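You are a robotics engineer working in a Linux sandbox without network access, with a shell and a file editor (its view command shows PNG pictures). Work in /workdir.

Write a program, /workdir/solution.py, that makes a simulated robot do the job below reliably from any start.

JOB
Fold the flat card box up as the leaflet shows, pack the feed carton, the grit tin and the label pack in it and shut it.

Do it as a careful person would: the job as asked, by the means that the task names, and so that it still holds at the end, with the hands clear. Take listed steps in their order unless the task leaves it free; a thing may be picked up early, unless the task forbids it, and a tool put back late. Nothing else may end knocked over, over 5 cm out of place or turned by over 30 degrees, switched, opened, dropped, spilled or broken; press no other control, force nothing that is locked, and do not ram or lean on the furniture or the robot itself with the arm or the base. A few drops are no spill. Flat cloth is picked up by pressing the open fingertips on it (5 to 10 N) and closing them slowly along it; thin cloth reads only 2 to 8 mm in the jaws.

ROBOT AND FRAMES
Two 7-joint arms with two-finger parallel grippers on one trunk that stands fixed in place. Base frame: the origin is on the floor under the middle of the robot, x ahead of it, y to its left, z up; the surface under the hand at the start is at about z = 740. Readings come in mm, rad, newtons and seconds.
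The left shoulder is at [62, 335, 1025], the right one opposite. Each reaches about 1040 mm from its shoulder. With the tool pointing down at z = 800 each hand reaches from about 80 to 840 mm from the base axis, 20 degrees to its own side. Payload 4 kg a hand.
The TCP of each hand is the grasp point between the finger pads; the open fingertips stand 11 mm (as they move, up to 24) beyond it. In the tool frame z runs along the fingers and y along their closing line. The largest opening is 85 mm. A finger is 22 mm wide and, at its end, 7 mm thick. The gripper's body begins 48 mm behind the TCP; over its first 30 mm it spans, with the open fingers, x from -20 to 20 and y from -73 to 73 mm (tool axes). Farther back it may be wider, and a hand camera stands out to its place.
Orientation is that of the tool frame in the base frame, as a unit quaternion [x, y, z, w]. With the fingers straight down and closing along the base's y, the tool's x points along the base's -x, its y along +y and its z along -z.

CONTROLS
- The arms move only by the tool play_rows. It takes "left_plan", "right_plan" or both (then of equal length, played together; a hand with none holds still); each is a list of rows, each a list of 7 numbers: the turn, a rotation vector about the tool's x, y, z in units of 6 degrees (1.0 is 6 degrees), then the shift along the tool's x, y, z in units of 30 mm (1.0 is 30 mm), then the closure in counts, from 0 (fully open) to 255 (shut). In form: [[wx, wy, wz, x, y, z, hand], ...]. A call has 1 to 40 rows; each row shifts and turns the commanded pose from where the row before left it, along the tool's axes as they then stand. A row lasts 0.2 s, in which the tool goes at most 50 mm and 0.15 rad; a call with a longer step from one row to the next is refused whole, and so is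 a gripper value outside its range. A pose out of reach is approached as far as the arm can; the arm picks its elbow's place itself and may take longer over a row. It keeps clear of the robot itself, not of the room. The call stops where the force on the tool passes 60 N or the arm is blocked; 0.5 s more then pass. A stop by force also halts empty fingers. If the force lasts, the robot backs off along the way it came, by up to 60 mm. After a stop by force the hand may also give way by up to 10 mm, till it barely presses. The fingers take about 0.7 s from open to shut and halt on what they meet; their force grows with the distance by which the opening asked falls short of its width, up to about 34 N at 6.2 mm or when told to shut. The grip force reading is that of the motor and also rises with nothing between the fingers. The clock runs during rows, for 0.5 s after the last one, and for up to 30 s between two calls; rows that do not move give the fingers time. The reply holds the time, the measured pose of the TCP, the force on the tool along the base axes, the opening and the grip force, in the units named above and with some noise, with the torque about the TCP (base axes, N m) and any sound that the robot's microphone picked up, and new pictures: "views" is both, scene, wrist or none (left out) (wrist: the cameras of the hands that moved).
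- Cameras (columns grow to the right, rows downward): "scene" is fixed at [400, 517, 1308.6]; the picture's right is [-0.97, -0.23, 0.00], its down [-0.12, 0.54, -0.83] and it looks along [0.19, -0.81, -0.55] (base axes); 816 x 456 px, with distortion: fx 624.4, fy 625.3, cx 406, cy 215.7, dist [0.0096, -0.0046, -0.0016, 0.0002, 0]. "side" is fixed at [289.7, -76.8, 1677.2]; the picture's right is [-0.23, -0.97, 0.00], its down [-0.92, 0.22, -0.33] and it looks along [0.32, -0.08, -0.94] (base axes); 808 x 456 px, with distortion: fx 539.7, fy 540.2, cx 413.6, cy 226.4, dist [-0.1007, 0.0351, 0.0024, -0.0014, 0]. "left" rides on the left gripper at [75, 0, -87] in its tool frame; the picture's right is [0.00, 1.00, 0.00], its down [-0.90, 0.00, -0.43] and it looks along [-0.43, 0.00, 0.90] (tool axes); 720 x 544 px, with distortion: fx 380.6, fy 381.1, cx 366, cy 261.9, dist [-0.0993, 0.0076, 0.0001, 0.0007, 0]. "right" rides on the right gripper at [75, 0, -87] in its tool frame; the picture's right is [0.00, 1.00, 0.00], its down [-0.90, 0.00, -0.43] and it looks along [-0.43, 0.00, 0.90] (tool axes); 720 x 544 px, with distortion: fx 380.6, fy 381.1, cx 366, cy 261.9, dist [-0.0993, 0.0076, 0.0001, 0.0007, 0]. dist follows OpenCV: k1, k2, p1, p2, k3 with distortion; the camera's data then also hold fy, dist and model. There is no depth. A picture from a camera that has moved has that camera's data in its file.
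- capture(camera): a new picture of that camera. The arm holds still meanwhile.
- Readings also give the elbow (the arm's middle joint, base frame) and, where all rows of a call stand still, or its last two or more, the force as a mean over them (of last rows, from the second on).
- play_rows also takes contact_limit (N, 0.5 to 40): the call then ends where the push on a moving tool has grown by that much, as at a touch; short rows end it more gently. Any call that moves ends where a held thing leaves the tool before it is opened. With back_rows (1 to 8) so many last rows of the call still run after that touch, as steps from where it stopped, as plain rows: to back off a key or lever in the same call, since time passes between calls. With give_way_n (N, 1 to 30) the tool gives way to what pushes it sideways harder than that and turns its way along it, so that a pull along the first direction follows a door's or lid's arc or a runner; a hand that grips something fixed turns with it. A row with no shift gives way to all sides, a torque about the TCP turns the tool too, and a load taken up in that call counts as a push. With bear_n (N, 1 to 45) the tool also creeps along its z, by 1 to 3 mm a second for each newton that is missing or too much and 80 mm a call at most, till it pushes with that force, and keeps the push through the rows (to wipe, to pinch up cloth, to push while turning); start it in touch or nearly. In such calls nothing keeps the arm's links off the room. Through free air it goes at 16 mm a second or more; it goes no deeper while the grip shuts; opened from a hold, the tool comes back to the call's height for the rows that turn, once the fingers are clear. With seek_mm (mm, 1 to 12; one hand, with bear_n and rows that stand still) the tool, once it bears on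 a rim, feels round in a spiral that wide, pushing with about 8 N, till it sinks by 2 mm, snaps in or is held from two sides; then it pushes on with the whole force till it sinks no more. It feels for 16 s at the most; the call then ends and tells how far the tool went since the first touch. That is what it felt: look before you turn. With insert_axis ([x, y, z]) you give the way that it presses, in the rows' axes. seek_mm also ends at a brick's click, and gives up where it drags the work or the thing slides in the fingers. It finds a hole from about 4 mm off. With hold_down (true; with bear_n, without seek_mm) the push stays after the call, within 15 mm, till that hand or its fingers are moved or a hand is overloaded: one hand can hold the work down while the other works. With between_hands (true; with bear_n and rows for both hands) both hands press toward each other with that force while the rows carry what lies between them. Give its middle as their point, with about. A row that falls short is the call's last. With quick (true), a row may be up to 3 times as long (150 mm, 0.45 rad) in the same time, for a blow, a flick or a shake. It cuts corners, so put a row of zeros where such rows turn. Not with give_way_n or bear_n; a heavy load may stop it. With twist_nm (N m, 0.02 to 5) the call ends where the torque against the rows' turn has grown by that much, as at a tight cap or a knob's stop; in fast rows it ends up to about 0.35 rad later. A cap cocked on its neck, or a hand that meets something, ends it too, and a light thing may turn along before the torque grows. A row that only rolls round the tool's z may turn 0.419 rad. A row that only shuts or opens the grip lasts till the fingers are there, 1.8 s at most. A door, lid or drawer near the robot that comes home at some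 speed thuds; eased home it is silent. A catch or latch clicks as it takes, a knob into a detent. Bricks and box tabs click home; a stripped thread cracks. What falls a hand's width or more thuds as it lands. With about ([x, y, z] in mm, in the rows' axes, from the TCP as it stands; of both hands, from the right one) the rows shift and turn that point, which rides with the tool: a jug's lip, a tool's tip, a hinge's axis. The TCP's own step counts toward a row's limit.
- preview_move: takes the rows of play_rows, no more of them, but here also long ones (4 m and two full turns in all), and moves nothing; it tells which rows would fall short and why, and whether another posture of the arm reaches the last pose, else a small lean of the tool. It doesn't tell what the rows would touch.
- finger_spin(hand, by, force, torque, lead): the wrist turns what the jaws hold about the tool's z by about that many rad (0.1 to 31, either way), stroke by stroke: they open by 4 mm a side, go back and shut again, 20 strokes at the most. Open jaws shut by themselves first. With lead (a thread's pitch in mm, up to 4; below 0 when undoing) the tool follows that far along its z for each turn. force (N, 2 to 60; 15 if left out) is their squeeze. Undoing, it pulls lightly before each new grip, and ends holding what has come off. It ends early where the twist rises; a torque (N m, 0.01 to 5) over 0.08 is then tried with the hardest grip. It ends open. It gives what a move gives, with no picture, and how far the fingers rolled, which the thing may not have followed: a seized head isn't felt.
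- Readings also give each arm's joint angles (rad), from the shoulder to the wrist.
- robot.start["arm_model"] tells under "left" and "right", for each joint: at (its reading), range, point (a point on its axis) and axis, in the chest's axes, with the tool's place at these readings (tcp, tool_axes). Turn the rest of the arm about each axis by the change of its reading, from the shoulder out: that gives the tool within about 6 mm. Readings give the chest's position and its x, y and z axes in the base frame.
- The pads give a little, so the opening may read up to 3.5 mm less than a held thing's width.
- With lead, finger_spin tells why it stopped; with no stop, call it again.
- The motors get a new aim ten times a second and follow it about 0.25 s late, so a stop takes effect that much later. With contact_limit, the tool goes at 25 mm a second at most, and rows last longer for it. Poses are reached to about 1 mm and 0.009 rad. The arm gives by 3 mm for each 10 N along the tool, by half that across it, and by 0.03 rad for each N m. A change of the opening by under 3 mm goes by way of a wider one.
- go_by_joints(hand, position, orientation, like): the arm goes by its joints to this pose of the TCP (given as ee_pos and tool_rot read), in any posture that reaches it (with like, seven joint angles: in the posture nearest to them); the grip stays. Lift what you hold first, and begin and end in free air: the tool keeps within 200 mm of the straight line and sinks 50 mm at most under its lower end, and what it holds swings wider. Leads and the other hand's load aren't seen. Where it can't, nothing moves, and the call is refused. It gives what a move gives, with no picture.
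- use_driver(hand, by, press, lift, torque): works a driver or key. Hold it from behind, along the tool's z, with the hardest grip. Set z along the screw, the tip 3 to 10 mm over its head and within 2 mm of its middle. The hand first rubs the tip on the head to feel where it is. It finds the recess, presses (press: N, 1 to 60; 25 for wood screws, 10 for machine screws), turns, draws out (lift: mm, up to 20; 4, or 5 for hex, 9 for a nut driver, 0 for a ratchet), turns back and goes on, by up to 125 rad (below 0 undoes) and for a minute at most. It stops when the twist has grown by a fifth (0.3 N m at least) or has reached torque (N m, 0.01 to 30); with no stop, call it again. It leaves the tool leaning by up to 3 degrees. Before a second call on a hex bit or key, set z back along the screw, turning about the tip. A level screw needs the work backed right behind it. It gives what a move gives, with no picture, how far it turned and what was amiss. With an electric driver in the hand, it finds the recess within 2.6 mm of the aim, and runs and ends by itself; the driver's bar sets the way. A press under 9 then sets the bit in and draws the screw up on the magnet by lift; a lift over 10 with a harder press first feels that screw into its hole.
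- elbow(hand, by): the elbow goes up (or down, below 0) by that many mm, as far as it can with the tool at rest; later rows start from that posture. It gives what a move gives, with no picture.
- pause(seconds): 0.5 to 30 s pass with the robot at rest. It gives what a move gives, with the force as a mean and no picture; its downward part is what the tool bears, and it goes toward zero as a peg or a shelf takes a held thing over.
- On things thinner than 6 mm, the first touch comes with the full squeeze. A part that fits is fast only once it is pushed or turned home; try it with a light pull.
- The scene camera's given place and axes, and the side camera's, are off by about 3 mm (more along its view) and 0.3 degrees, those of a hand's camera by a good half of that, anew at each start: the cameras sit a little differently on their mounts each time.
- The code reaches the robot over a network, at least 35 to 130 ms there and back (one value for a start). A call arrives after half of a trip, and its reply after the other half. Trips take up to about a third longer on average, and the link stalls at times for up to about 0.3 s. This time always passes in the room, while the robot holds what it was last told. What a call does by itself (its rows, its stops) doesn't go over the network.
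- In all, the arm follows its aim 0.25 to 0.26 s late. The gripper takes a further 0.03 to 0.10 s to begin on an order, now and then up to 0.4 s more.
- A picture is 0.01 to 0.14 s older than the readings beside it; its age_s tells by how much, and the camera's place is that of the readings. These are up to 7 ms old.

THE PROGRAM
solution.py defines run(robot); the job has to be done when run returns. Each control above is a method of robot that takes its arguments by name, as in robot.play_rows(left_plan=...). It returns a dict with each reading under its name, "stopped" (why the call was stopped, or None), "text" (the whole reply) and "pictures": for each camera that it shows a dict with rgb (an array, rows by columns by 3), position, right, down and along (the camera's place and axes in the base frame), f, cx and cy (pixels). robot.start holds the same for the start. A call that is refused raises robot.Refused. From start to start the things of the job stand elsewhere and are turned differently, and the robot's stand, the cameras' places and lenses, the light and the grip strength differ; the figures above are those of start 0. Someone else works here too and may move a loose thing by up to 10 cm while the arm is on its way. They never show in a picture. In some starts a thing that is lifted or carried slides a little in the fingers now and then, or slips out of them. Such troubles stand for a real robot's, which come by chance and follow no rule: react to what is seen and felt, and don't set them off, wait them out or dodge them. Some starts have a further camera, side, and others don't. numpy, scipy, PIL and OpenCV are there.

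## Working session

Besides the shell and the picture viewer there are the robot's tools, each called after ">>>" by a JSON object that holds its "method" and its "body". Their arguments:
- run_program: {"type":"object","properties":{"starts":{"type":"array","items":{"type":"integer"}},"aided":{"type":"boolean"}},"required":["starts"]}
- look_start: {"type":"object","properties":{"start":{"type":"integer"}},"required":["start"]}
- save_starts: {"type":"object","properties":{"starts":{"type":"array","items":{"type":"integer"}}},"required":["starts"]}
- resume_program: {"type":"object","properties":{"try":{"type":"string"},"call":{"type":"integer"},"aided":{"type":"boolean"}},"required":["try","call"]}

Start 0 reads:
t: 0.0
left_ee_pos: [450.5, 91.3, 1079.8]
left_tool_rot: [-0.001, 1.0, 0.0, 0.0]
left_force: [0.3, -0.3, -0.9]
left_torque: [-0.01, -0.03, 0.01]
left_finger_gap: 85.4
left_gripper_force: 0.0
left_joint angles: [0.29, 0.38, -0.394, 1.306, 0.143, 1.482, 2.47]
left_elbow: [207.4, 292.0, 1418.7]
right_ee_pos: [429.9, -333.2, 1068.1]
right_tool_rot: [0.0, 1.0, 0.0, 0.001]
right_force: [-0.2, 0.3, 0.4]
right_torque: [0.02, -0.02, 0.03]
right_finger_gap: 85.2
right_gripper_force: 0.1
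right_joint angles: [2.114, -0.707, 1.349, 1.655, 0.689, 1.648, 2.374]
right_elbow: [207.2, -553.3, 1350.6]
chest position: [0.1, -0.1, 1024.7]
chest axes: [[1.0, 0.0004, 0.0], [-0.0004, 1.0, 0.0], [0.0, 0.0, 1.0]]
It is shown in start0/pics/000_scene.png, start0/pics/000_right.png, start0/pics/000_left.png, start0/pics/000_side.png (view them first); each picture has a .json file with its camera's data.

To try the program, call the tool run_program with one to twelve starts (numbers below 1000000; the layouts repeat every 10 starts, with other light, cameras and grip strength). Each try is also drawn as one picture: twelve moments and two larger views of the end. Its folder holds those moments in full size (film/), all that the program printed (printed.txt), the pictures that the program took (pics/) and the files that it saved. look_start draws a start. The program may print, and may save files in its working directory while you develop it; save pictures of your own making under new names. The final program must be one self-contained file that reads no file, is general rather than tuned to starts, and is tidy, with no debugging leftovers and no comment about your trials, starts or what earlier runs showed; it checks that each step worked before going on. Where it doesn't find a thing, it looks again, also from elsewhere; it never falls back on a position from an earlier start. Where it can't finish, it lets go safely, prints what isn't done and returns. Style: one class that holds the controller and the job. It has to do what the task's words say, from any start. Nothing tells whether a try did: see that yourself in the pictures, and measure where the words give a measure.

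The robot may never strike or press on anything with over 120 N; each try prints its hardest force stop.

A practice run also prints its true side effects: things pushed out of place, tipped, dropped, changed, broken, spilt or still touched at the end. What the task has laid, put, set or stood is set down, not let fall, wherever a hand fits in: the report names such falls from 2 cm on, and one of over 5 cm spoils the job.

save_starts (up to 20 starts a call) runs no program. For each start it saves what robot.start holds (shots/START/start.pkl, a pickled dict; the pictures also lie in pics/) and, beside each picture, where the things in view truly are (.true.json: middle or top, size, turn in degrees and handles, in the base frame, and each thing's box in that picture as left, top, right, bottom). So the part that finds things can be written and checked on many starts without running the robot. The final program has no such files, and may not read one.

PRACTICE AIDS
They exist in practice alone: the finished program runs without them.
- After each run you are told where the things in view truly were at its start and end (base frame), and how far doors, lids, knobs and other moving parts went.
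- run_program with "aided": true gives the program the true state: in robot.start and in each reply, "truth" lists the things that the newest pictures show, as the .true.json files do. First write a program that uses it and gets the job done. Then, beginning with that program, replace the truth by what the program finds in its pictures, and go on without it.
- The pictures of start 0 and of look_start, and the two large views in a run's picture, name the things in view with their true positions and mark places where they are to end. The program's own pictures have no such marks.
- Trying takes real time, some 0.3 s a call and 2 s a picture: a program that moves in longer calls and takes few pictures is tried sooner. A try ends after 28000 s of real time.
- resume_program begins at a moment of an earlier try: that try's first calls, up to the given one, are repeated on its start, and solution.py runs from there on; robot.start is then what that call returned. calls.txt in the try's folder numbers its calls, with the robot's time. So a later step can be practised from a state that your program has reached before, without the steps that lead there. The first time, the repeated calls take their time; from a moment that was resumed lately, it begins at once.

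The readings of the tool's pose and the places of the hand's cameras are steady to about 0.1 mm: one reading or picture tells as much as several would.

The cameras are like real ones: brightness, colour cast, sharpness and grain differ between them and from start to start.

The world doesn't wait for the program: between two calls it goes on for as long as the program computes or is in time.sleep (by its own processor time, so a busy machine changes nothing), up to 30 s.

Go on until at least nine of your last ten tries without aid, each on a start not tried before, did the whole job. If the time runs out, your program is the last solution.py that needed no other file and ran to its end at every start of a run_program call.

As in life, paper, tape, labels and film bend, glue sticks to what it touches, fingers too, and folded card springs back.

```bash
cd /workdir; ls -laR . | head -60; nproc; free -g; python3 -c "import cv2, numpy, scipy; print(cv2.__version__, numpy.__version__, scipy.__version__)"
```

```text
.:
total 16
drwxr-xr-x  4 agent agent 4096 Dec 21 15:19 .
drwxr-xr-x 22 root  root  4096 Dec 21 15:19 ..
drwxr-xr-x  2 agent agent 4096 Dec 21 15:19 pics
drwxr-xr-x  3 agent agent 4096 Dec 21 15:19 start0

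./pics:
total 8
drwxr-xr-x 2 agent agent 4096 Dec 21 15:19 .
drwxr-xr-x 4 agent agent 4096 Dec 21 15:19 ..

./start0:
total 12
drwxr-xr-x 3 agent agent 4096 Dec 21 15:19 .
drwxr-xr-x 4 agent agent 4096 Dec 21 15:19 ..
drwxr-xr-x 2 agent agent 4096 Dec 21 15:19 pics

./start0/pics:
total 1904
drwxr-xr-x 2 agent agent   4096 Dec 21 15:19 .
drwxr-xr-x 3 agent agent   4096 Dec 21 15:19 ..
-rw-r--r-- 1 agent agent    269 Jan  1  1970 000_left.json
-rw-r--r-- 1 agent agent 467941 Jan  1  1970 000_left.png
-rw-r--r-- 1 agent agent    271 Jan  1  1970 000_right.json
-rw-r--r-- 1 agent agent 460826 Jan  1  1970 000_right.png
-rw-r--r-- 1 agent agent    275 Jan  1  1970 000_scene.json
-rw-r--r-- 1 agent agent 503281 Jan  1  1970 000_scene.png
-rw-r--r-- 1 agent agent    274 Jan  1  1970 000_side.json
-rw-r--r-- 1 agent agent 483525 Jan  1  1970 000_side.png
2
               total        used        free      shared  buff/cache   available
Mem:               3           0           3           0           0           3
Swap:              0           0           0
4.12.0 2.3.5 1.16.1
```

View /workdir/start0/pics/000_scene.png

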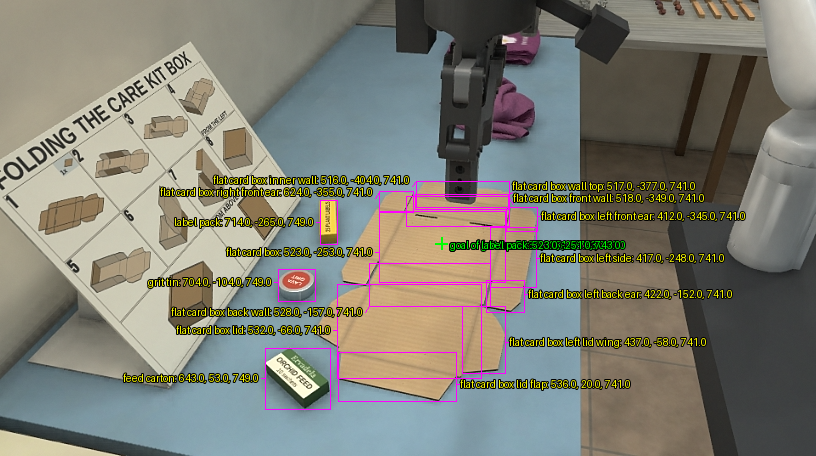

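View /workdir/start0/pics/000_right.png

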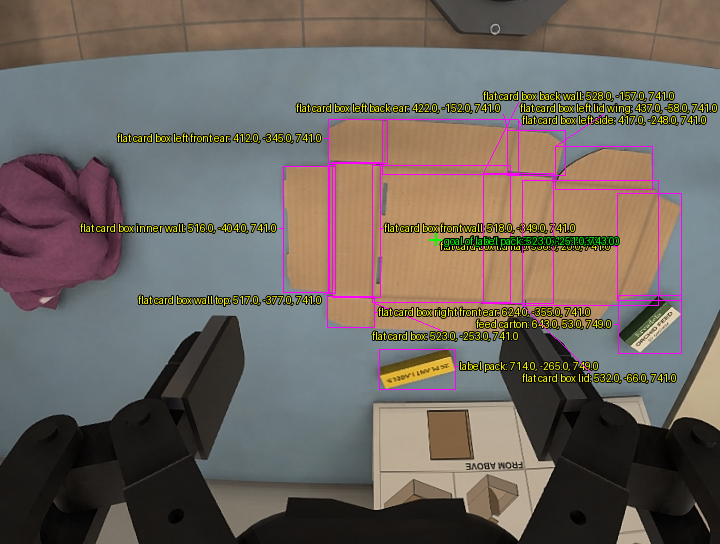

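View /workdir/start0/pics/000_left.png

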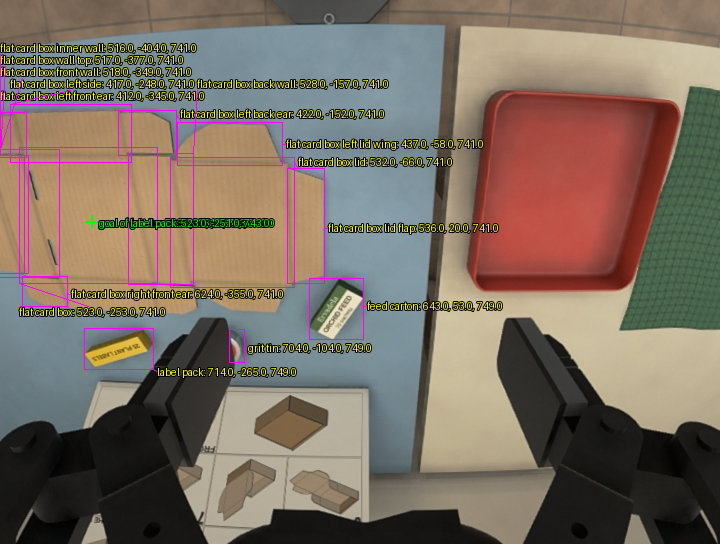

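View /workdir/start0/pics/000_side.png

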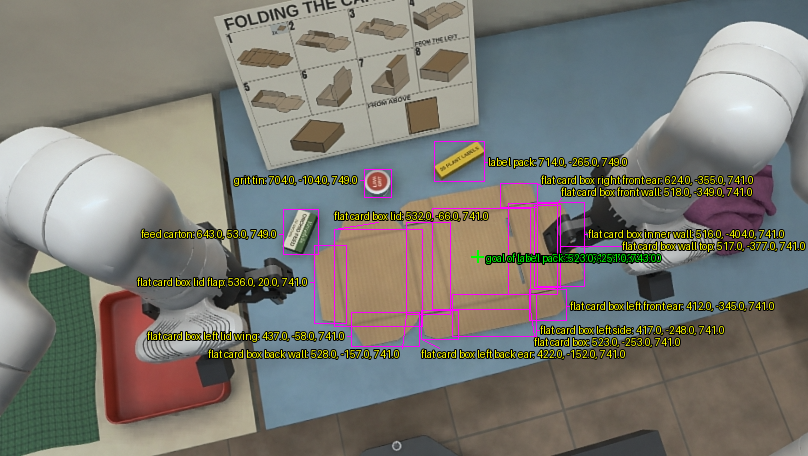

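>>> {"method": "save_starts", "body": {"starts": [0,1,2,3,4,5,6,7,8,9,10,11,12,13,14,15,16,17,18,19]}}

```text
shots/0: start.pkl, pics/000_scene.true.json, pics/000_right.true.json, pics/000_left.true.json, pics/000_side.true.json
shots/1: start.pkl, pics/000_scene.true.json, pics/000_right.true.json, pics/000_left.true.json, pics/000_side.true.json
shots/2: start.pkl, pics/000_scene.true.json, pics/000_right.true.json, pics/000_left.true.json, pics/000_side.true.json
shots/3: start.pkl, pics/000_scene.true.json, pics/000_right.true.json, pics/000_left.true.json, pics/000_side.true.json
shots/4: start.pkl, pics/000_scene.true.json, pics/000_right.true.json, pics/000_left.true.json, pics/000_side.true.json
shots/5: start.pkl, pics/000_scene.true.json, pics/000_right.true.json, pics/000_left.true.json, pics/000_side.true.json
shots/6: start.pkl, pics/000_scene.true.json, pics/000_right.true.json, pics/000_left.true.json, pics/000_side.true.json
shots/7: start.pkl, pics/000_scene.true.json, pics/000_right.true.json, pics/000_left.true.json, pics/000_side.true.json
shots/8: start.pkl, pics/000_scene.true.json, pics/000_right.true.json, pics/000_left.true.json, pics/000_side.true.json
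shots/9: start.pkl, pics/000_scene.true.json, pics/000_right.true.json, pics/000_left.true.json, pics/000_side.true.json
shots/10: start.pkl, pics/000_scene.true.json, pics/000_right.true.json, pics/000_left.true.json, pics/000_side.true.json
shots/11: start.pkl, pics/000_scene.true.json, pics/000_right.true.json, pics/000_left.true.json, pics/000_side.true.json
shots/12: start.pkl, pics/000_scene.true.json, pics/000_right.true.json, pics/000_left.true.json, pics/000_side.true.json
shots/13: start.pkl, pics/000_scene.true.json, pics/000_right.true.json, pics/000_left.true.json, pics/000_side.true.json
shots/14: start.pkl, pics/000_scene.true.json, pics/000_right.true.json, pics/000_left.true.json, pics/000_side.true.json
shots/15: start.pkl, pics/000_scene.true.json, pics/000_right.true.json, pics/000_left.true.json, pics/000_side.true.json
shots/16: start.pkl, pics/000_scene.true.json, pics/000_right.true.json, pics/000_left.true.json, pics/000_side.true.json
shots/17: start.pkl, pics/000_scene.true.json, pics/000_right.true.json, pics/000_left.true.json, pics/000_side.true.json
shots/18: start.pkl, pics/000_scene.true.json, pics/000_right.true.json, pics/000_left.true.json, pics/000_side.true.json
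shots/19: start.pkl, pics/000_scene.true.json, pics/000_right.true.json, pics/000_left.true.json, pics/000_side.true.json
```

```bash
cd /workdir; cat start0/pics/*.json; ls -R shots | head -40
```

```text
{"position": [375.3, 91.4, 1167.5], "right": [-0.0008, 1.0, 0.0007], "down": [0.9023, 0.0004, 0.4312], "along": [0.4312, 0.001, -0.9023], "f": 380.6, "cx": 366.0, "cy": 261.9, "fy": 381.1, "dist": [-0.0993, 0.0076, 0.0001, 0.0007, 0], "model": "radial", "age_s": 0.022}{"position": [355.2, -333.2, 1155.5], "right": [0.0003, 1.0, 0.0016], "down": [0.9021, -0.001, 0.4316], "along": [0.4316, 0.0014, -0.9021], "f": 380.6, "cx": 366.0, "cy": 261.9, "fy": 381.1, "dist": [-0.0993, 0.0076, 0.0001, 0.0007, 0], "model": "radial", "age_s": 0.024}{"position": [400.0, 517.0, 1308.6], "right": [-0.9741, -0.2261, 0.0], "down": [-0.1248, 0.5377, -0.8338], "along": [0.1885, -0.8122, -0.552], "f": 624.4, "cx": 406.0, "cy": 215.7, "fy": 625.3, "dist": [0.0096, -0.0046, -0.0016, 0.0002, 0], "model": "radial", "age_s": 0.095}{"position": [289.7, -76.8, 1677.2], "right": [-0.2319, -0.9727, 0.0], "down": [-0.9189, 0.2191, -0.328], "along": [0.319, -0.0761, -0.9447], "f": 539.7, "cx": 413.6, "cy": 226.4, "fy": 540.2, "dist": [-0.1007, 0.0351, 0.0024, -0.0014, 0], "model": "radial", "age_s": 0.094}shots:
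0
1
10
11
12
13
14
15
16
17
18
19
2
3
4
5
6
7
8
9

shots/0:
pics
start.pkl

shots/0/pics:
000_left.json
000_left.png
000_left.true.json
000_right.json
000_right.png
000_right.true.json
000_scene.json
000_scene.png
000_scene.true.json
000_side.json
000_side.png
000_side.true.json
```

```bash
cd /workdir; python3 -c "
import json,pickle
d=json.load(open('shots/0/pics/000_side.true.json'))
print(type(d))
for k in (d if isinstance(d,list) else d.items()): print(k)
s=pickle.load(open('shots/0/start.pkl','rb'))
for k,v in s.items():
    if k!='pictures': print(k, ':', v)
print({k:list(v.keys()) for k,v in s['pictures'].items()})
"
```

```text
<class 'dict'>
('time_s', 0.0)
('things', [{'name': 'flat card box', 'centre': [523.0, -253.0, 741.0], 'size': [163.0, 143.0, 3.0], 'yaw': -3.0, 'tilt': 0, 'foot_top_z': [740.0, 743.0], 'box': [432, 208, 530, 309]}, {'name': 'feed carton', 'centre': [643.0, 53.0, 749.0], 'size': [75.0, 36.0, 18.0], 'yaw': 148.0, 'tilt': 0, 'foot_top_z': [740.0, 758.0], 'box': [283, 209, 318, 254]}, {'name': 'flat card box inside', 'top': [523.0, -251.0, 743.0], 'size': [136.0, 106.0], 'yaw': -3.0}, {'name': 'grit tin', 'centre': [704.0, -104.0, 749.0], 'size': [50.0, 50.0, 18.0], 'yaw': -10.0, 'tilt': 0, 'foot_top_z': [740.0, 758.0], 'box': [364, 169, 391, 197]}, {'name': 'label pack', 'centre': [714.0, -265.0, 749.0], 'size': [100.0, 26.0, 18.0], 'yaw': -71.0, 'tilt': 0, 'foot_top_z': [740.0, 758.0], 'box': [434, 141, 484, 181]}, {'name': 'flat card box left front ear', 'centre': [412.0, -345.0, 741.0], 'handles': [[421.0, -368.0, 741.0]], 'moves': 'turns', 'axis': [-1.0, 0.05, 0.0], 'pivot': [413.0, -316.0, 741.0], 'now': -0.0, 'shut_open': [90.0, 0.0], 'box': [529, 289, 566, 320]}, {'name': 'flat card box left side', 'centre': [417.0, -248.0, 741.0],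 'moves': 'turns', 'axis': [0.05, 1.0, 0.0], 'pivot': [441.0, -249.0, 741.0], 'now': -0.0, 'shut_open': [90.0, 0.0], 'box': [452, 294, 536, 336]}, {'name': 'flat card box front wall', 'centre': [518.0, -349.0, 741.0], 'moves': 'turns', 'axis': [-1.0, 0.05, 0.0], 'pivot': [519.0, -325.0, 741.0], 'now': -0.0, 'shut_open': [90.0, 0.0], 'box': [508, 203, 557, 294]}, {'name': 'flat card box wall top', 'centre': [517.0, -377.0, 741.0], 'moves': 'turns', 'axis': [-1.0, 0.05, 0.0], 'pivot': [517.0, -373.0, 741.0], 'now': -0.0, 'shut_open': [90.0, 0.0], 'box': [534, 205, 560, 287]}, {'name': 'flat card box inner wall', 'centre': [516.0, -404.0, 741.0], 'handles': [[515.0, -421.0, 741.0]], 'moves': 'turns', 'axis': [-1.0, 0.05, 0.0], 'pivot': [517.0, -380.0, 741.0], 'now': 0.0, 'shut_open': [90.0, 0.0], 'box': [537, 202, 584, 286]}, {'name': 'flat card box lid flap', 'centre': [536.0, 20.0, 741.0], 'handles': [[537.0, 33.0, 741.0]], 'moves': 'turns', 'axis': [1.0, -0.05, 0.0], 'pivot': [535.0, 0.0, 741.0], 'now': 0.0, 'shut_open': [90.0, 0.0], 'box': [314, 245, 346, 323]}, {'name': 'flat card box left lid wing', 'centre': [437.0, -58.0, 741.0], 'handles': [[423.0, -46.0, 741.0]], 'moves': 'turns', 'axis': [0.05, 1.0, 0.0], 'pivot': [455.0, -62.0, 741.0], 'now': 0.0, 'shut_open': [90.0, 0.0], 'box': [351, 312, 419, 346]}, {'name': 'flat card box left back ear', 'centre': [422.0, -152.0, 741.0], 'handles': [[433.0, -132.0, 741.0]], 'moves': 'turns', 'axis': [1.0, -0.05, 0.0], 'pivot': [420.0, -180.0, 741.0], 'now': 0.0, 'shut_open': [90.0, 0.0], 'box': [421, 310, 458, 339]}, {'name': 'flat card box right front ear', 'centre': [624.0, -355.0, 741.0], 'handles': [[619.0, -378.0, 741.0]], 'moves': 'turns', 'axis': [-1.0, 0.05, 0.0], 'pivot': [626.0, -326.0, 741.0], 'now': -0.0, 'shut_open':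 [90.0, 0.0], 'box': [500, 183, 537, 207]}, {'name': 'flat card box lid', 'centre': [532.0, -66.0, 741.0], 'moves': 'turns', 'axis': [1.0, -0.05, 0.0], 'pivot': [529.0, -133.0, 741.0], 'now': -0.0, 'shut_open': [90.0, 0.0], 'box': [334, 229, 422, 326]}, {'name': 'flat card box back wall', 'centre': [528.0, -157.0, 741.0], 'moves': 'turns', 'axis': [1.0, -0.05, 0.0], 'pivot': [526.0, -181.0, 741.0], 'now': -0.0, 'shut_open': [90.0, 0.0], 'box': [406, 222, 450, 314]}])
stopped : None
text : t: 0.0
left_ee_pos: [450.5, 91.3, 1079.8]
left_tool_rot: [-0.001, 1.0, 0.0, 0.0]
left_force: [0.3, -0.3, -0.9]
left_torque: [-0.01, -0.03, 0.01]
left_finger_gap: 85.4
left_gripper_force: 0.0
left_joint angles: [0.29, 0.38, -0.394, 1.306, 0.143, 1.482, 2.47]
left_elbow: [207.4, 292.0, 1418.7]
right_ee_pos: [429.9, -333.2, 1068.1]
right_tool_rot: [0.0, 1.0, 0.0, 0.001]
right_force: [-0.2, 0.3, 0.4]
right_torque: [0.02, -0.02, 0.03]
right_finger_gap: 85.2
right_gripper_force: 0.1
right_joint angles: [2.114, -0.707, 1.349, 1.655, 0.689, 1.648, 2.374]
right_elbow: [207.2, -553.3, 1350.6]
chest position: [0.1, -0.1, 1024.7]
chest axes: [[1.0, 0.0004, 0.0], [-0.0004, 1.0, 0.0], [0.0, 0.0, 1.0]]
t : 0.0
left_ee_pos : [450.5, 91.3, 1079.8]
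left_tool_rot : [-0.001, 1.0, 0.0, 0.0]
left_force : [0.3, -0.3, -0.9]
left_torque : [-0.01, -0.03, 0.01]
left_finger_gap : 85.4
left_gripper_force : 0.0
left_joint angles : [0.29, 0.38, -0.394, 1.306, 0.143, 1.482, 2.47]
left_elbow : [207.4, 292.0, 1418.7]
right_ee_pos : [429.9, -333.2, 1068.1]
right_tool_rot : [0.0, 1.0, 0.0, 0.001]
right_force : [-0.2, 0.3, 0.4]
right_torque : [0.02, -0.02, 0.03]
right_finger_gap : 85.2
right_gripper_force : 0.1
right_joint angles : [2.114, -0.707, 1.349, 1.655, 0.689, 1.648, 2.374]
right_elbow : [207.2, -553.3, 1350.6]
chest position : [0.1, -0.1, 1024.7]
chest axes : [[1.0, 0.0004, 0.0], [-0.0004, 1.0, 0.0], [0.0, 0.0, 1.0]]
arm_model : {'left': {'at': [0.28972, 0.38101, -0.39444, 1.3062, 0.14382, 1.48109, 2.46964], 'range': [[-3.05433, 3.05433], [-2.19911, 2.19911], [-3.05433, 3.05433], [0.03491, 2.53073], [-3.05433, 3.05433], [-2.04204, 2.04204], [-3.05433, 3.05433]], 'point': [[60.0, 330.0, -128.4], [61.5, 335.1, 0.0], [138.3, 318.9, 195.3], [209.4, 291.6, 391.5], [368.1, 157.4, 374.0], [450.6, 91.7, 364.6], [450.6, 91.4, 197.1]], 'axis': [[0.0, 0.0, -1.0], [0.2857, 0.9583, 0.0], [0.3563, -0.1062, 0.9283], [0.6057, 0.7828, -0.1429], [0.7799, -0.6196, -0.0885], [0.622, 0.783, -0.0002], [0.0007, -0.0008, -1.0]], 'slides': [False, False, False, False, False, False, False], 'tcp': [450.7, 91.3, 55.1], 'tool_axes': [[-1.0, -0.0006, -0.0007], [-0.0006, 1.0, -0.0008], [0.0007, -0.0008, -1.0]]}, 'right': {'at': [2.11394, -0.70668, 1.34862, 1.65492, 0.68888, 1.64846, 2.37365], 'range': [[-3.05433, 3.05433], [-2.19911, 2.19911], [-3.05433, 3.05433], [0.03491, 2.53073], [-3.05433, 3.05433], [-2.04204, 2.04204], [-3.05433, 3.05433]], 'point': [[60.0, -330.0, -128.4], [64.6, -327.2, 0.0], [140.7, -440.9, 160.0], [207.6, -554.5, 324.0], [353.5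, -406.9, 344.4], [429.4, -333.5, 352.8], [429.5, -333.3, 185.3]], 'axis': [[0.0, 0.0, 1.0], [-0.856, -0.5169, 0.0], [-0.3356, 0.5558, -0.7605], [-0.572, 0.5212, 0.6334], [-0.7175, -0.6921, -0.0786], [-0.6942, 0.7198, -0.0005], [-0.0011, -0.0003, 1.0]], 'slides': [False, False, False, False, False, False, False], 'tcp': [429.6, -333.2, 43.3], 'tool_axes': [[-1.0, 0.0007, -0.0011], [0.0007, 1.0, 0.0003], [0.0011, 0.0003, -1.0]]}}
{'scene': ['position', 'right', 'down', 'along', 'f', 'cx', 'cy', 'fy', 'dist', 'model', 'age_s', 'rgb'], 'right': ['position', 'right', 'down', 'along', 'f', 'cx', 'cy', 'fy', 'dist', 'model', 'age_s', 'rgb'], 'left': ['position', 'right', 'down', 'along', 'f', 'cx', 'cy', 'fy', 'dist', 'model', 'age_s', 'rgb'], 'side': ['position', 'right', 'down', 'along', 'f', 'cx', 'cy', 'fy', 'dist', 'model', 'age_s', 'rgb']}
```

```bash
cd /workdir; python3 -c "
import cv2,numpy as np
ims=[cv2.resize(cv2.imread(f'shots/{i}/pics/000_side.png'),(646,365)) for i in range(10)]
ims+= [np.zeros_like(ims[0])]*2
m=np.vstack([np.hstack(ims[i*3:i*3+3]) for i in range(4)])
cv2.imwrite('pics/sides.png',m)
im=cv2.imread('shots/0/pics/000_scene.png')
cv2.imwrite('pics/leaf.png',cv2.resize(im[30:390,0:340],None,fx=3,fy=3,interpolation=cv2.INTER_CUBIC))
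"
```

```text
(no output)
```

View /workdir/pics/sides.png

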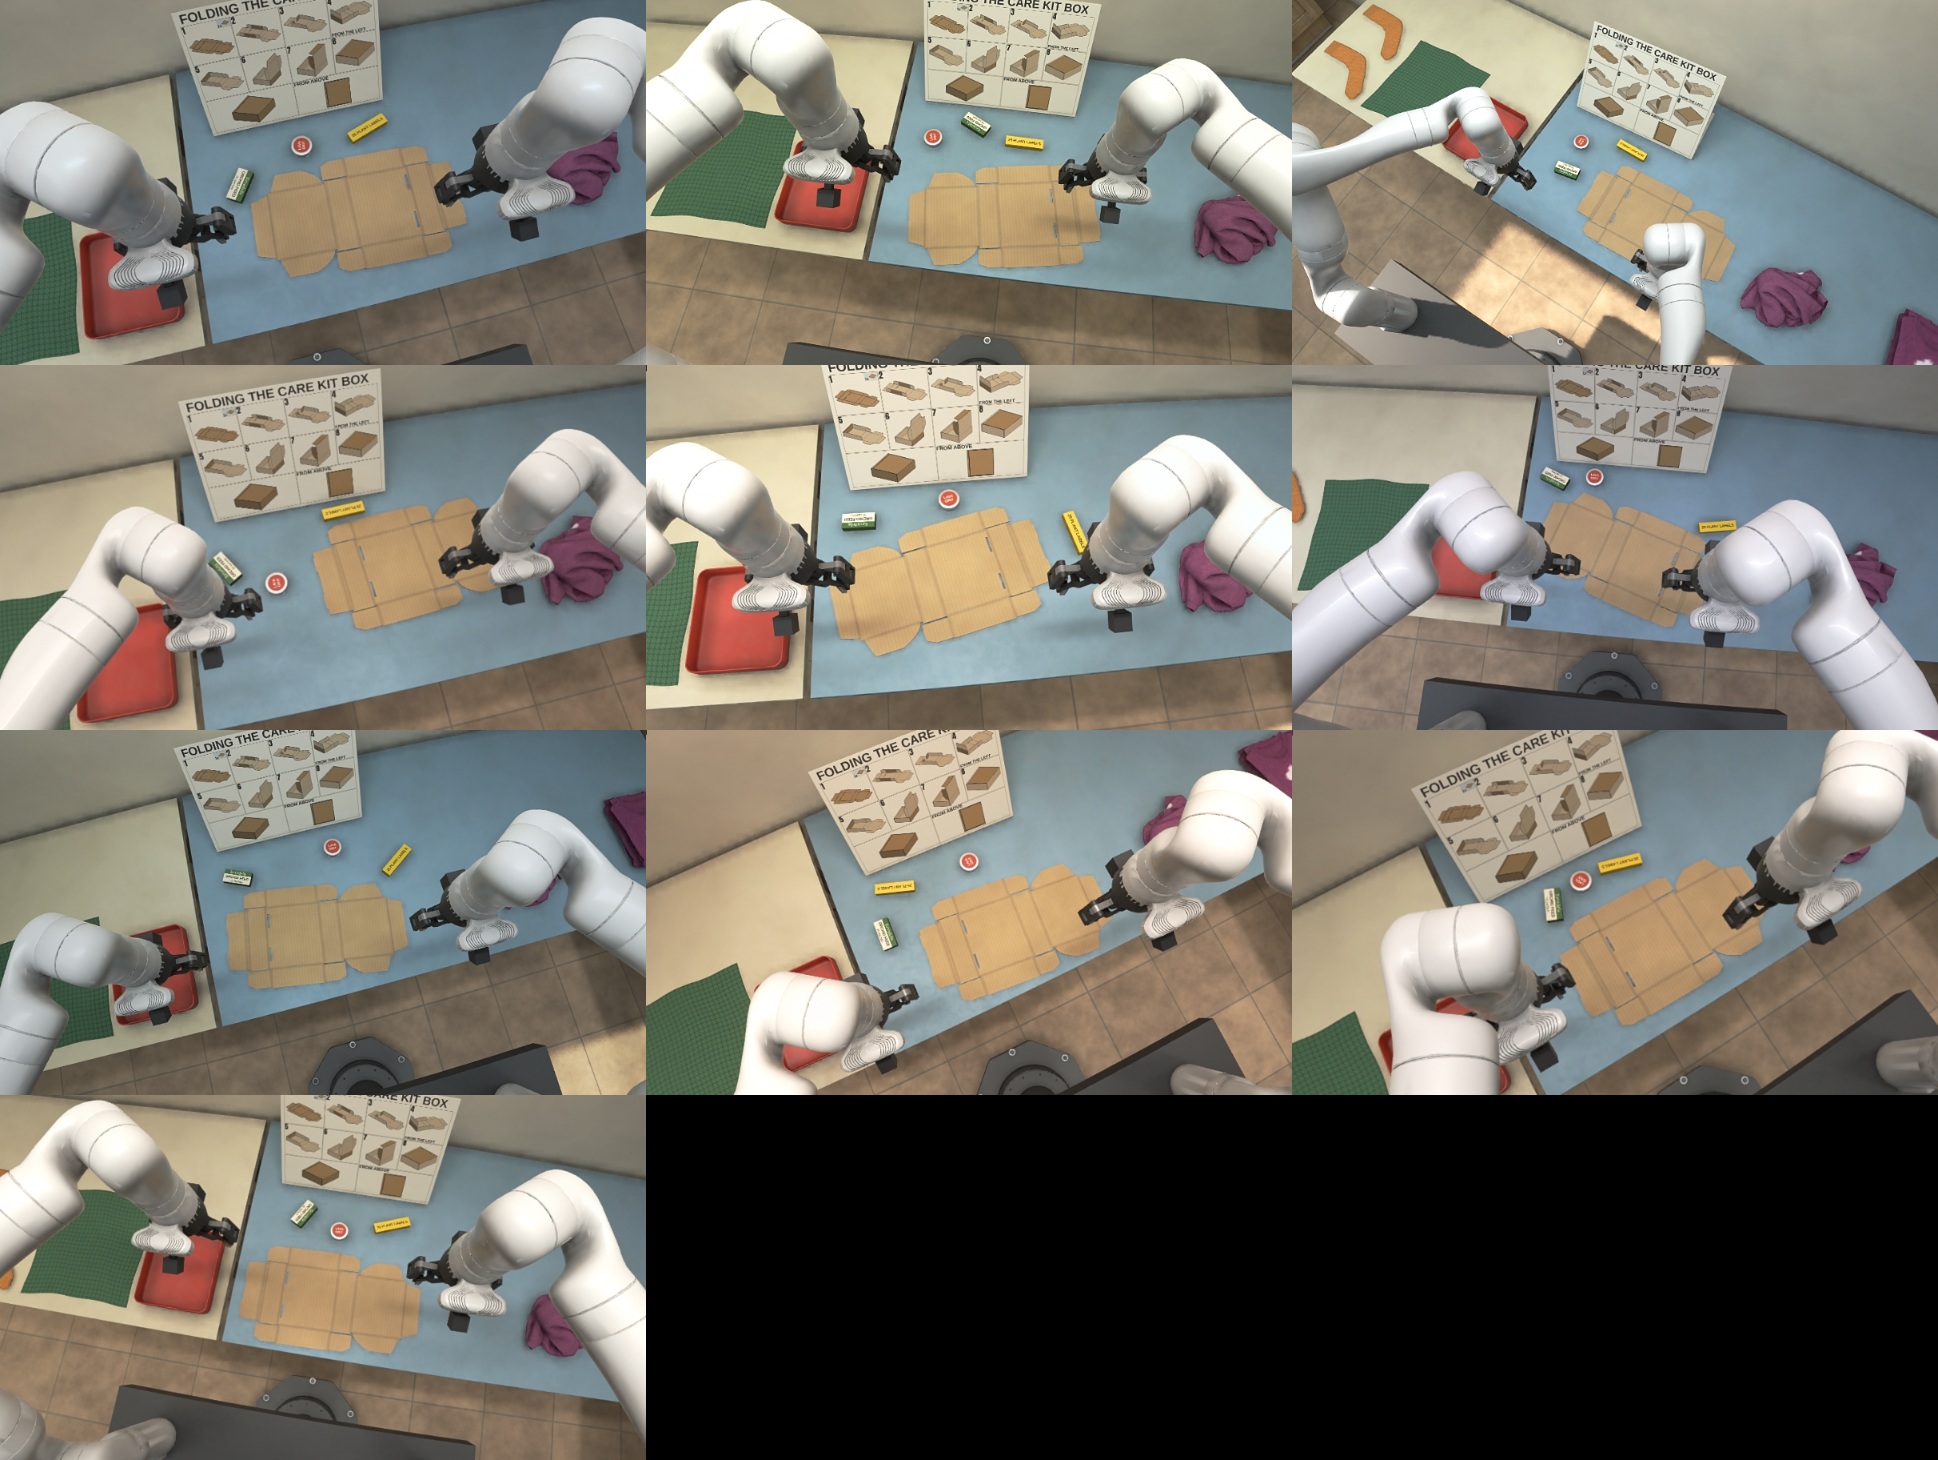

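```bash
cd /workdir; cat > tab.py <<'E'
import json,pickle,glob
import numpy as np
def truth(i):
    T={}
    for f in glob.glob(f'shots/{i}/pics/*.true.json'):
        for t in json.load(open(f))['things']: T[t['name']]=t
    return T
if __name__=='__main__':
  for i in range(20):
    T=truth(i); s=pickle.load(open(f'shots/{i}/start.pkl','rb'))
    b=T['flat card box']
    print(i,b['centre'],b['size'],b['yaw'],'|',[(n[:4],T[n]['centre'],T[n]['yaw'],T[n]['size']) for n in ('feed carton','grit tin','label pack') if n in T], s['left_ee_pos'],s['right_ee_pos'],s['chest position'],s['chest axes'][0])
  names=set()
  for i in range(20): names|=set(truth(i))
  print(names)
  for i in range(10):
    T=truth(i); b=T['flat card box']; c=np.array(b['centre']); a=np.radians(b['yaw']); R=np.array([[np.cos(a),-np.sin(a),0],[np.sin(a),np.cos(a),0],[0,0,1]])
    if i in (0,2,3,4):
      print('start',i)
      for n,t in sorted(T.items()):
        if 'pivot' in t: print('  ',n, 'c',np.round((np.array(t['centre'])-c)@R,0),'piv',np.round((np.array(t['pivot'])-c)@R,0),'ax',np.round(np.array(t['axis'])@R,1),t['now'],t['shut_open'])
E
python3 tab.py
```

```text
0 [523.0, -253.0, 741.0] [163.0, 143.0, 3.0] -3.0 | [('feed', [643.0, 53.0, 749.0], 148.0, [75.0, 36.0, 18.0]), ('grit', [704.0, -104.0, 749.0], -10.0, [50.0, 50.0, 18.0]), ('labe', [714.0, -265.0, 749.0], -71.0, [100.0, 26.0, 18.0])] [450.5, 91.3, 1079.8] [429.9, -333.2, 1068.1] [0.1, -0.1, 1024.7] [1.0, 0.0004, 0.0]
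1 [533.0, -49.0, 741.0] [163.0, 143.0, 3.0] 9.0 | [('feed', [764.0, 108.0, 749.0], 61.0, [75.0, 36.0, 18.0]), ('grit', [709.0, 216.0, 749.0], 13.0, [50.0, 50.0, 18.0]), ('labe', [724.0, -26.0, 749.0], -91.0, [100.0, 26.0, 18.0])] [472.6, 268.0, 1060.2] [523.5, -145.6, 979.3] [0.1, -0.1, 1024.6] [1.0, 0.0004, 0.0]
2 [658.0, -100.0, 741.0] [163.0, 143.0, 3.0] -178.0 | [('feed', [669.0, 166.0, 749.0], 99.0, [75.0, 36.0, 18.0]), ('grit', [774.0, 182.0, 749.0], 176.0, [50.0, 50.0, 18.0]), ('labe', [832.0, 28.0, 749.0], 89.0, [100.0, 26.0, 18.0])] [509.0, 190.4, 997.8] [483.6, -248.0, 990.4] [-0.1, -0.1, 1024.7] [1.0, 0.0, 0.0]
3 [645.0, -249.0, 741.0] [163.0, 143.0, 3.0] -176.0 | [('feed', [709.0, 132.0, 749.0], 33.0, [75.0, 36.0, 18.0]), ('grit', [650.0, 24.0, 749.0], 1.0, [50.0, 50.0, 18.0]), ('labe', [797.0, -161.0, 749.0], 92.0, [100.0, 26.0, 18.0])] [532.4, 109.6, 983.9] [532.2, -331.8, 991.7] [-0.1, -0.1, 1024.8] [1.0, 0.0004, 0.0]
4 [608.0, -64.0, 741.0] [163.0, 143.0, 3.0] 13.0 | [('feed', [746.0, 172.0, 749.0], 88.0, [75.0, 36.0, 18.0]), ('grit', [782.0, -36.0, 749.0], -80.0, [50.0, 50.0, 18.0]), ('labe', [676.0, -314.0, 749.0], -167.0, [100.0, 26.0, 18.0])] [513.2, 178.9, 998.4] [480.7, -253.5, 995.6] [0.1, -0.0, 1024.8] [1.0, 0.0, 0.0]
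5 [512.0, -74.0, 741.0] [163.0, 143.0, 3.0] -18.0 | [('feed', [727.0, 192.0, 749.0], 67.0, [75.0, 36.0, 18.0]), ('grit', [739.0, 82.0, 749.0], -93.0, [50.0, 50.0, 18.0]), ('labe', [630.0, -259.0, 749.0], -81.0, [100.0, 26.0, 18.0])] [442.6, 125.1, 1043.4] [430.8, -160.2, 1073.2] [0.0, 0.2, 1024.8] [1.0, 0.0, 0.0]
6 [601.0, 90.0, 741.0] [163.0, 143.0, 3.0] 172.0 | [('feed', [792.0, 202.0, 749.0], -114.0, [75.0, 36.0, 18.0]), ('grit', [810.0, -68.0, 749.0], -93.0, [50.0, 50.0, 18.0]), ('labe', [732.0, -230.0, 749.0], -55.0, [100.0, 26.0, 18.0])] [541.9, 315.7, 990.8] [504.1, -202.9, 1037.3] [-0.0, 0.1, 1024.8] [1.0, 0.0, 0.0]
7 [576.0, -68.0, 741.0] [163.0, 143.0, 3.0] 175.0 | [('feed', [691.0, 177.0, 749.0], 178.0, [75.0, 36.0, 18.0]), ('grit', [774.0, -88.0, 749.0], -1.0, [50.0, 50.0, 18.0]), ('labe', [791.0, 111.0, 749.0], 71.0, [100.0, 26.0, 18.0])] [505.0, 200.2, 991.8] [490.5, -234.1, 1057.1] [-0.1, 0.0, 1024.8] [1.0, 0.0004, 0.0]
8 [543.0, -9.0, 741.0] [163.0, 143.0, 3.0] 179.0 | [('feed', [729.0, 120.0, 749.0], 158.0, [75.0, 36.0, 18.0]), ('grit', [748.0, 40.0, 749.0], 23.0, [50.0, 50.0, 18.0]), ('labe', [741.0, -59.0, 749.0], 75.0, [100.0, 26.0, 18.0])] [488.5, 238.2, 1038.1] [441.0, -130.2, 1062.1] [-0.2, -0.2, 1024.8] [1.0, 0.0004, 0.0]
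9 [470.0, 14.0, 741.0] [163.0, 143.0, 3.0] -179.0 | [('feed', [697.0, 65.0, 749.0], 150.0, [75.0, 36.0, 18.0]), ('grit', [661.0, -39.0, 749.0], -87.0, [50.0, 50.0, 18.0]), ('labe', [702.0, -180.0, 749.0], -69.0, [100.0, 26.0, 18.0])] [505.3, 200.0, 1047.9] [484.0, -247.6, 1065.8] [-0.0, 0.1, 1024.9] [1.0, 0.0004, 0.0]
10 [523.0, -253.0, 741.0] [163.0, 143.0, 3.0] -3.0 | [('feed', [643.0, 53.0, 749.0], 148.0, [75.0, 36.0, 18.0]), ('grit', [704.0, -104.0, 749.0], -10.0, [50.0, 50.0, 18.0]), ('labe', [714.0, -265.0, 749.0], -71.0, [100.0, 26.0, 18.0])] [451.2, 88.2, 1064.6] [458.6, -291.9, 1073.0] [0.1, -0.0, 1025.0] [1.0, 0.0004, 0.0]
11 [533.0, -49.0, 741.0] [163.0, 143.0, 3.0] 9.0 | [('feed', [764.0, 108.0, 749.0], 61.0, [75.0, 36.0, 18.0]), ('grit', [709.0, 216.0, 749.0], 13.0, [50.0, 50.0, 18.0]), ('labe', [724.0, -26.0, 749.0], -91.0, [100.0, 26.0, 18.0])] [546.6, 279.1, 975.1] [426.3, -172.7, 1077.9] [0.1, -0.0, 1024.8] [1.0, 0.0004, 0.0]
12 [658.0, -100.0, 741.0] [163.0, 143.0, 3.0] -178.0 | [('feed', [669.0, 166.0, 749.0], 99.0, [75.0, 36.0, 18.0]), ('grit', [774.0, 182.0, 749.0], 176.0, [50.0, 50.0, 18.0]), ('labe', [832.0, 28.0, 749.0], 89.0, [100.0, 26.0, 18.0])] [481.4, 252.2, 1057.3] [429.3, -164.6, 1058.9] [-0.0, -0.1, 1024.9] [1.0, 0.0, 0.0]
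13 [645.0, -249.0, 741.0] [163.0, 143.0, 3.0] -176.0 | [('feed', [709.0, 132.0, 749.0], 33.0, [75.0, 36.0, 18.0]), ('grit', [650.0, 24.0, 749.0], 1.0, [50.0, 50.0, 18.0]), ('labe', [797.0, -161.0, 749.0], 92.0, [100.0, 26.0, 18.0])] [526.9, 133.4, 972.9] [502.1, -399.7, 1008.3] [0.2, 0.0, 1024.9] [1.0, 0.0004, 0.0]
14 [608.0, -63.0, 741.0] [163.0, 143.0, 3.0] 13.0 | [('feed', [746.0, 172.0, 749.0], 88.0, [75.0, 36.0, 18.0]), ('grit', [782.0, -36.0, 749.0], -80.0, [50.0, 50.0, 18.0]), ('labe', [676.0, -314.0, 749.0], -167.0, [100.0, 26.0, 18.0])] [502.9, 206.0, 984.5] [476.6, -261.6, 1036.0] [0.2, 0.1, 1024.7] [1.0, 0.0004, 0.0]
15 [512.0, -74.0, 741.0] [163.0, 143.0, 3.0] -18.0 | [('feed', [727.0, 192.0, 749.0], 67.0, [75.0, 36.0, 18.0]), ('grit', [739.0, 83.0, 749.0], -93.0, [50.0, 50.0, 18.0]), ('labe', [630.0, -259.0, 749.0], -81.0, [100.0, 26.0, 18.0])] [491.7, 231.1, 1069.6] [470.6, -272.0, 1078.6] [0.0, -0.1, 1024.7] [1.0, 0.0004, 0.0]
16 [601.0, 90.0, 741.0] [163.0, 143.0, 3.0] 172.0 | [('feed', [792.0, 202.0, 749.0], -114.0, [75.0, 36.0, 18.0]), ('grit', [811.0, -68.0, 749.0], -93.0, [50.0, 50.0, 18.0]), ('labe', [732.0, -230.0, 749.0], -55.0, [100.0, 26.0, 18.0])] [486.7, 241.3, 993.1] [502.3, -208.0, 1055.3] [-0.2, 0.0, 1024.9] [1.0, 0.0004, 0.0]
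17 [576.0, -68.0, 741.0] [163.0, 143.0, 3.0] 175.0 | [('feed', [691.0, 177.0, 749.0], 178.0, [75.0, 36.0, 18.0]), ('grit', [774.0, -88.0, 749.0], -1.0, [50.0, 50.0, 18.0]), ('labe', [791.0, 111.0, 749.0], 71.0, [100.0, 26.0, 18.0])] [423.0, 180.4, 1077.5] [502.1, -208.2, 1058.1] [-0.1, 0.1, 1024.8] [1.0, 0.0004, 0.0]
18 [543.0, -9.0, 741.0] [163.0, 143.0, 3.0] 179.0 | [('feed', [729.0, 120.0, 749.0], 158.0, [75.0, 36.0, 18.0]), ('grit', [748.0, 40.0, 749.0], 23.0, [50.0, 50.0, 18.0]), ('labe', [741.0, -59.0, 749.0], 75.0, [100.0, 26.0, 18.0])] [498.3, 216.6, 1028.5] [426.5, -172.0, 1076.7] [-0.1, -0.1, 1024.9] [1.0, 0.0004, 0.0]
19 [470.0, 14.0, 741.0] [163.0, 143.0, 3.0] -179.0 | [('feed', [697.0, 64.0, 749.0], 150.0, [75.0, 36.0, 18.0]), ('grit', [661.0, -39.0, 749.0], -87.0, [50.0, 50.0, 18.0]), ('labe', [702.0, -180.0, 749.0], -69.0, [100.0, 26.0, 18.0])] [432.7, 155.4, 1081.7] [502.6, -206.4, 987.7] [0.1, 0.1, 1024.9] [1.0, 0.0, 0.0]
{'flat card box wall top', 'flat card box left lid wing', 'red tray', 'flat card box left front ear', 'flat card box lid', 'flat card box right back ear', 'flat card box inside', 'flat card box', 'flat card box back wall', 'flat card box lid flap', 'flat card box right lid wing', 'flat card box left side', 'feed carton', 'grit tin', 'flat card box front wall', 'flat card box right side', 'label pack', 'flat card box left back ear', 'flat card box right front ear', 'flat card box inner wall'}
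start 0
   flat card box back wall c [-0. 96.  0.] piv [-1. 72.  0.] ax [1. 0. 0.] -0.0 [90.0, 0.0]
   flat card box front wall c [  0. -96.   0.] piv [ -0. -72.   0.] ax [-1. -0.  0.] -0.0 [90.0, 0.0]
   flat card box inner wall c [   1. -151.    0.] piv [   1. -127.    0.] ax [-1. -0.  0.] 0.0 [90.0, 0.0]
   flat card box left back ear c [-106.   96.    0.] piv [-107.   68.    0.] ax [1. 0. 0.] 0.0 [90.0, 0.0]
   flat card box left front ear c [-106.  -98.    0.] piv [-107.  -69.    0.] ax [-1. -0.  0.] -0.0 [90.0, 0.0]
   flat card box left lid wing c [-96. 190.   0.] piv [-78. 187.   0.] ax [-0.  1.  0.] 0.0 [90.0, 0.0]
   flat card box left side c [-106.   -1.    0.] piv [-82.  -0.   0.] ax [-0.  1.  0.] -0.0 [90.0, 0.0]
   flat card box lid c [ -1. 187.   0.] piv [ -0. 120.   0.] ax [1. 0. 0.] -0.0 [90.0, 0.0]
   flat card box lid flap c [ -1. 273.   0.] piv [ -1. 253.   0.] ax [1. 0. 0.] 0.0 [90.0, 0.0]
   flat card box right front ear c [106. -97.   0.] piv [107. -68.   0.] ax [-1. -0.  0.] -0.0 [90.0, 0.0]
   flat card box wall top c [   0. -124.    0.] piv [   0. -120.    0.] ax [-1. -0.  0.] -0.0 [90.0, 0.0]
start 2
   flat card box back wall c [ 1. 97.  0.] piv [ 1. 72.  0.] ax [ 1. -0.  0.] -0.0 [90.0, 0.0]
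   flat card box front wall c [ -0. -96.   0.] piv [  1. -71.   0.] ax [-1.  0.  0.] -0.0 [90.0, 0.0]
   flat card box inner wall c [  -0. -151.    0.] piv [  -0. -127.    0.] ax [-1.  0.  0.] 0.0 [90.0, 0.0]
   flat card box left lid wing c [-94. 191.   0.] piv [-75. 188.   0.] ax [0. 1. 0.] 0.0 [90.0, 0.0]
   flat card box lid c [  2. 188.   0.] piv [  1. 121.   0.] ax [ 1. -0.  0.] 0.0 [90.0, 0.0]
   flat card box lid flap c [  2. 274.   0.] piv [  2. 254.   0.] ax [ 1. -0.  0.] 0.0 [90.0, 0.0]
   flat card box right back ear c [107.  95.   0.] piv [107.  68.   0.] ax [ 1. -0.  0.] 0.0 [90.0, 0.0]
   flat card box right front ear c [106. -98.   0.] piv [107. -69.   0.] ax [-1.  0.  0.] -0.0 [90.0, 0.0]
   flat card box right lid wing c [ 97. 190.   0.] piv [ 79. 187.   0.] ax [-0. -1.  0.] 0.0 [90.0, 0.0]
   flat card box right side c [107.  -1.   0.] piv [82.  0.  0.] ax [-0. -1.  0.] -0.0 [90.0, 0.0]
   flat card box wall top c [  -0. -124.    0.] piv [  -0. -120.    0.] ax [-1.  0.  0.] -0.0 [90.0, 0.0]
start 3
   flat card box back wall c [ 1. 96.  0.] piv [-0. 71.  0.] ax [ 1. -0.  0.] -0.0 [90.0, 0.0]
   flat card box front wall c [ -1. -96.   0.] piv [ -1. -72.   0.] ax [-1.  0.  0.] -0.0 [90.0, 0.0]
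   flat card box inner wall c [  -2. -152.    0.] piv [  -1. -127.    0.] ax [-1.  0.  0.] 0.0 [90.0, 0.0]
   flat card box left back ear c [-106.   97.    0.] piv [-106.   69.    0.] ax [ 1. -0.  0.] 0.0 [90.0, 0.0]
   flat card box lid c [  1. 187.   0.] piv [  0. 120.   0.] ax [ 1. -0.  0.] 0.0 [90.0, 0.0]
   flat card box lid flap c [  2. 274.   0.] piv [  2. 253.   0.] ax [ 1. -0.  0.] 0.0 [90.0, 0.0]
   flat card box right back ear c [107.  95.   0.] piv [107.  67.   0.] ax [ 1. -0.  0.] 0.0 [90.0, 0.0]
   flat card box right front ear c [105. -99.   0.] piv [106. -70.   0.] ax [-1.  0.  0.] -0.0 [90.0, 0.0]
   flat card box right lid wing c [ 96. 190.   0.] piv [ 78. 186.   0.] ax [-0. -1.  0.] 0.0 [90.0, 0.0]
   flat card box right side c [106.  -1.   0.] piv [81. -1.  0.] ax [-0. -1.  0.] -0.0 [90.0, 0.0]
   flat card box wall top c [  -1. -124.    0.] piv [  -0. -121.    0.] ax [-1.  0.  0.] -0.0 [90.0, 0.0]
start 4
   flat card box back wall c [ 1. 96.  0.] piv [ 0. 72.  0.] ax [ 1. -0.  0.] -0.0 [90.0, 0.0]
   flat card box front wall c [  1. -96.   0.] piv [  1. -71.   0.] ax [-1.  0.  0.] -0.0 [90.0, 0.0]
   flat card box inner wall c [   0. -151.    0.] piv [   0. -127.    0.] ax [-1.  0.  0.] 0.0 [90.0, 0.0]
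   flat card box left back ear c [-105.   96.    0.] piv [-106.   69.    0.] ax [ 1. -0.  0.] 0.0 [90.0, 0.0]
   flat card box left front ear c [-105.  -97.    0.] piv [-106.  -68.    0.] ax [-1.  0.  0.] -0.0 [90.0, 0.0]
   flat card box left lid wing c [-95. 190.   0.] piv [-77. 188.   0.] ax [0. 1. 0.] 0.0 [90.0, 0.0]
   flat card box left side c [-106.    1.    0.] piv [-81.   0.   0.] ax [0. 1. 0.] -0.0 [90.0, 0.0]
   flat card box lid c [  0. 188.   0.] piv [  0. 121.   0.] ax [ 1. -0.  0.] -0.0 [90.0, 0.0]
   flat card box lid flap c [  1. 274.   0.] piv [  1. 254.   0.] ax [ 1. -0.  0.] 0.0 [90.0, 0.0]
   flat card box right lid wing c [ 96. 190.   0.] piv [ 78. 187.   0.] ax [-0. -1.  0.] 0.0 [90.0, 0.0]
   flat card box wall top c [   0. -124.    0.] piv [   1. -120.    0.] ax [-1.  0.  0.] -0.0 [90.0, 0.0]
```

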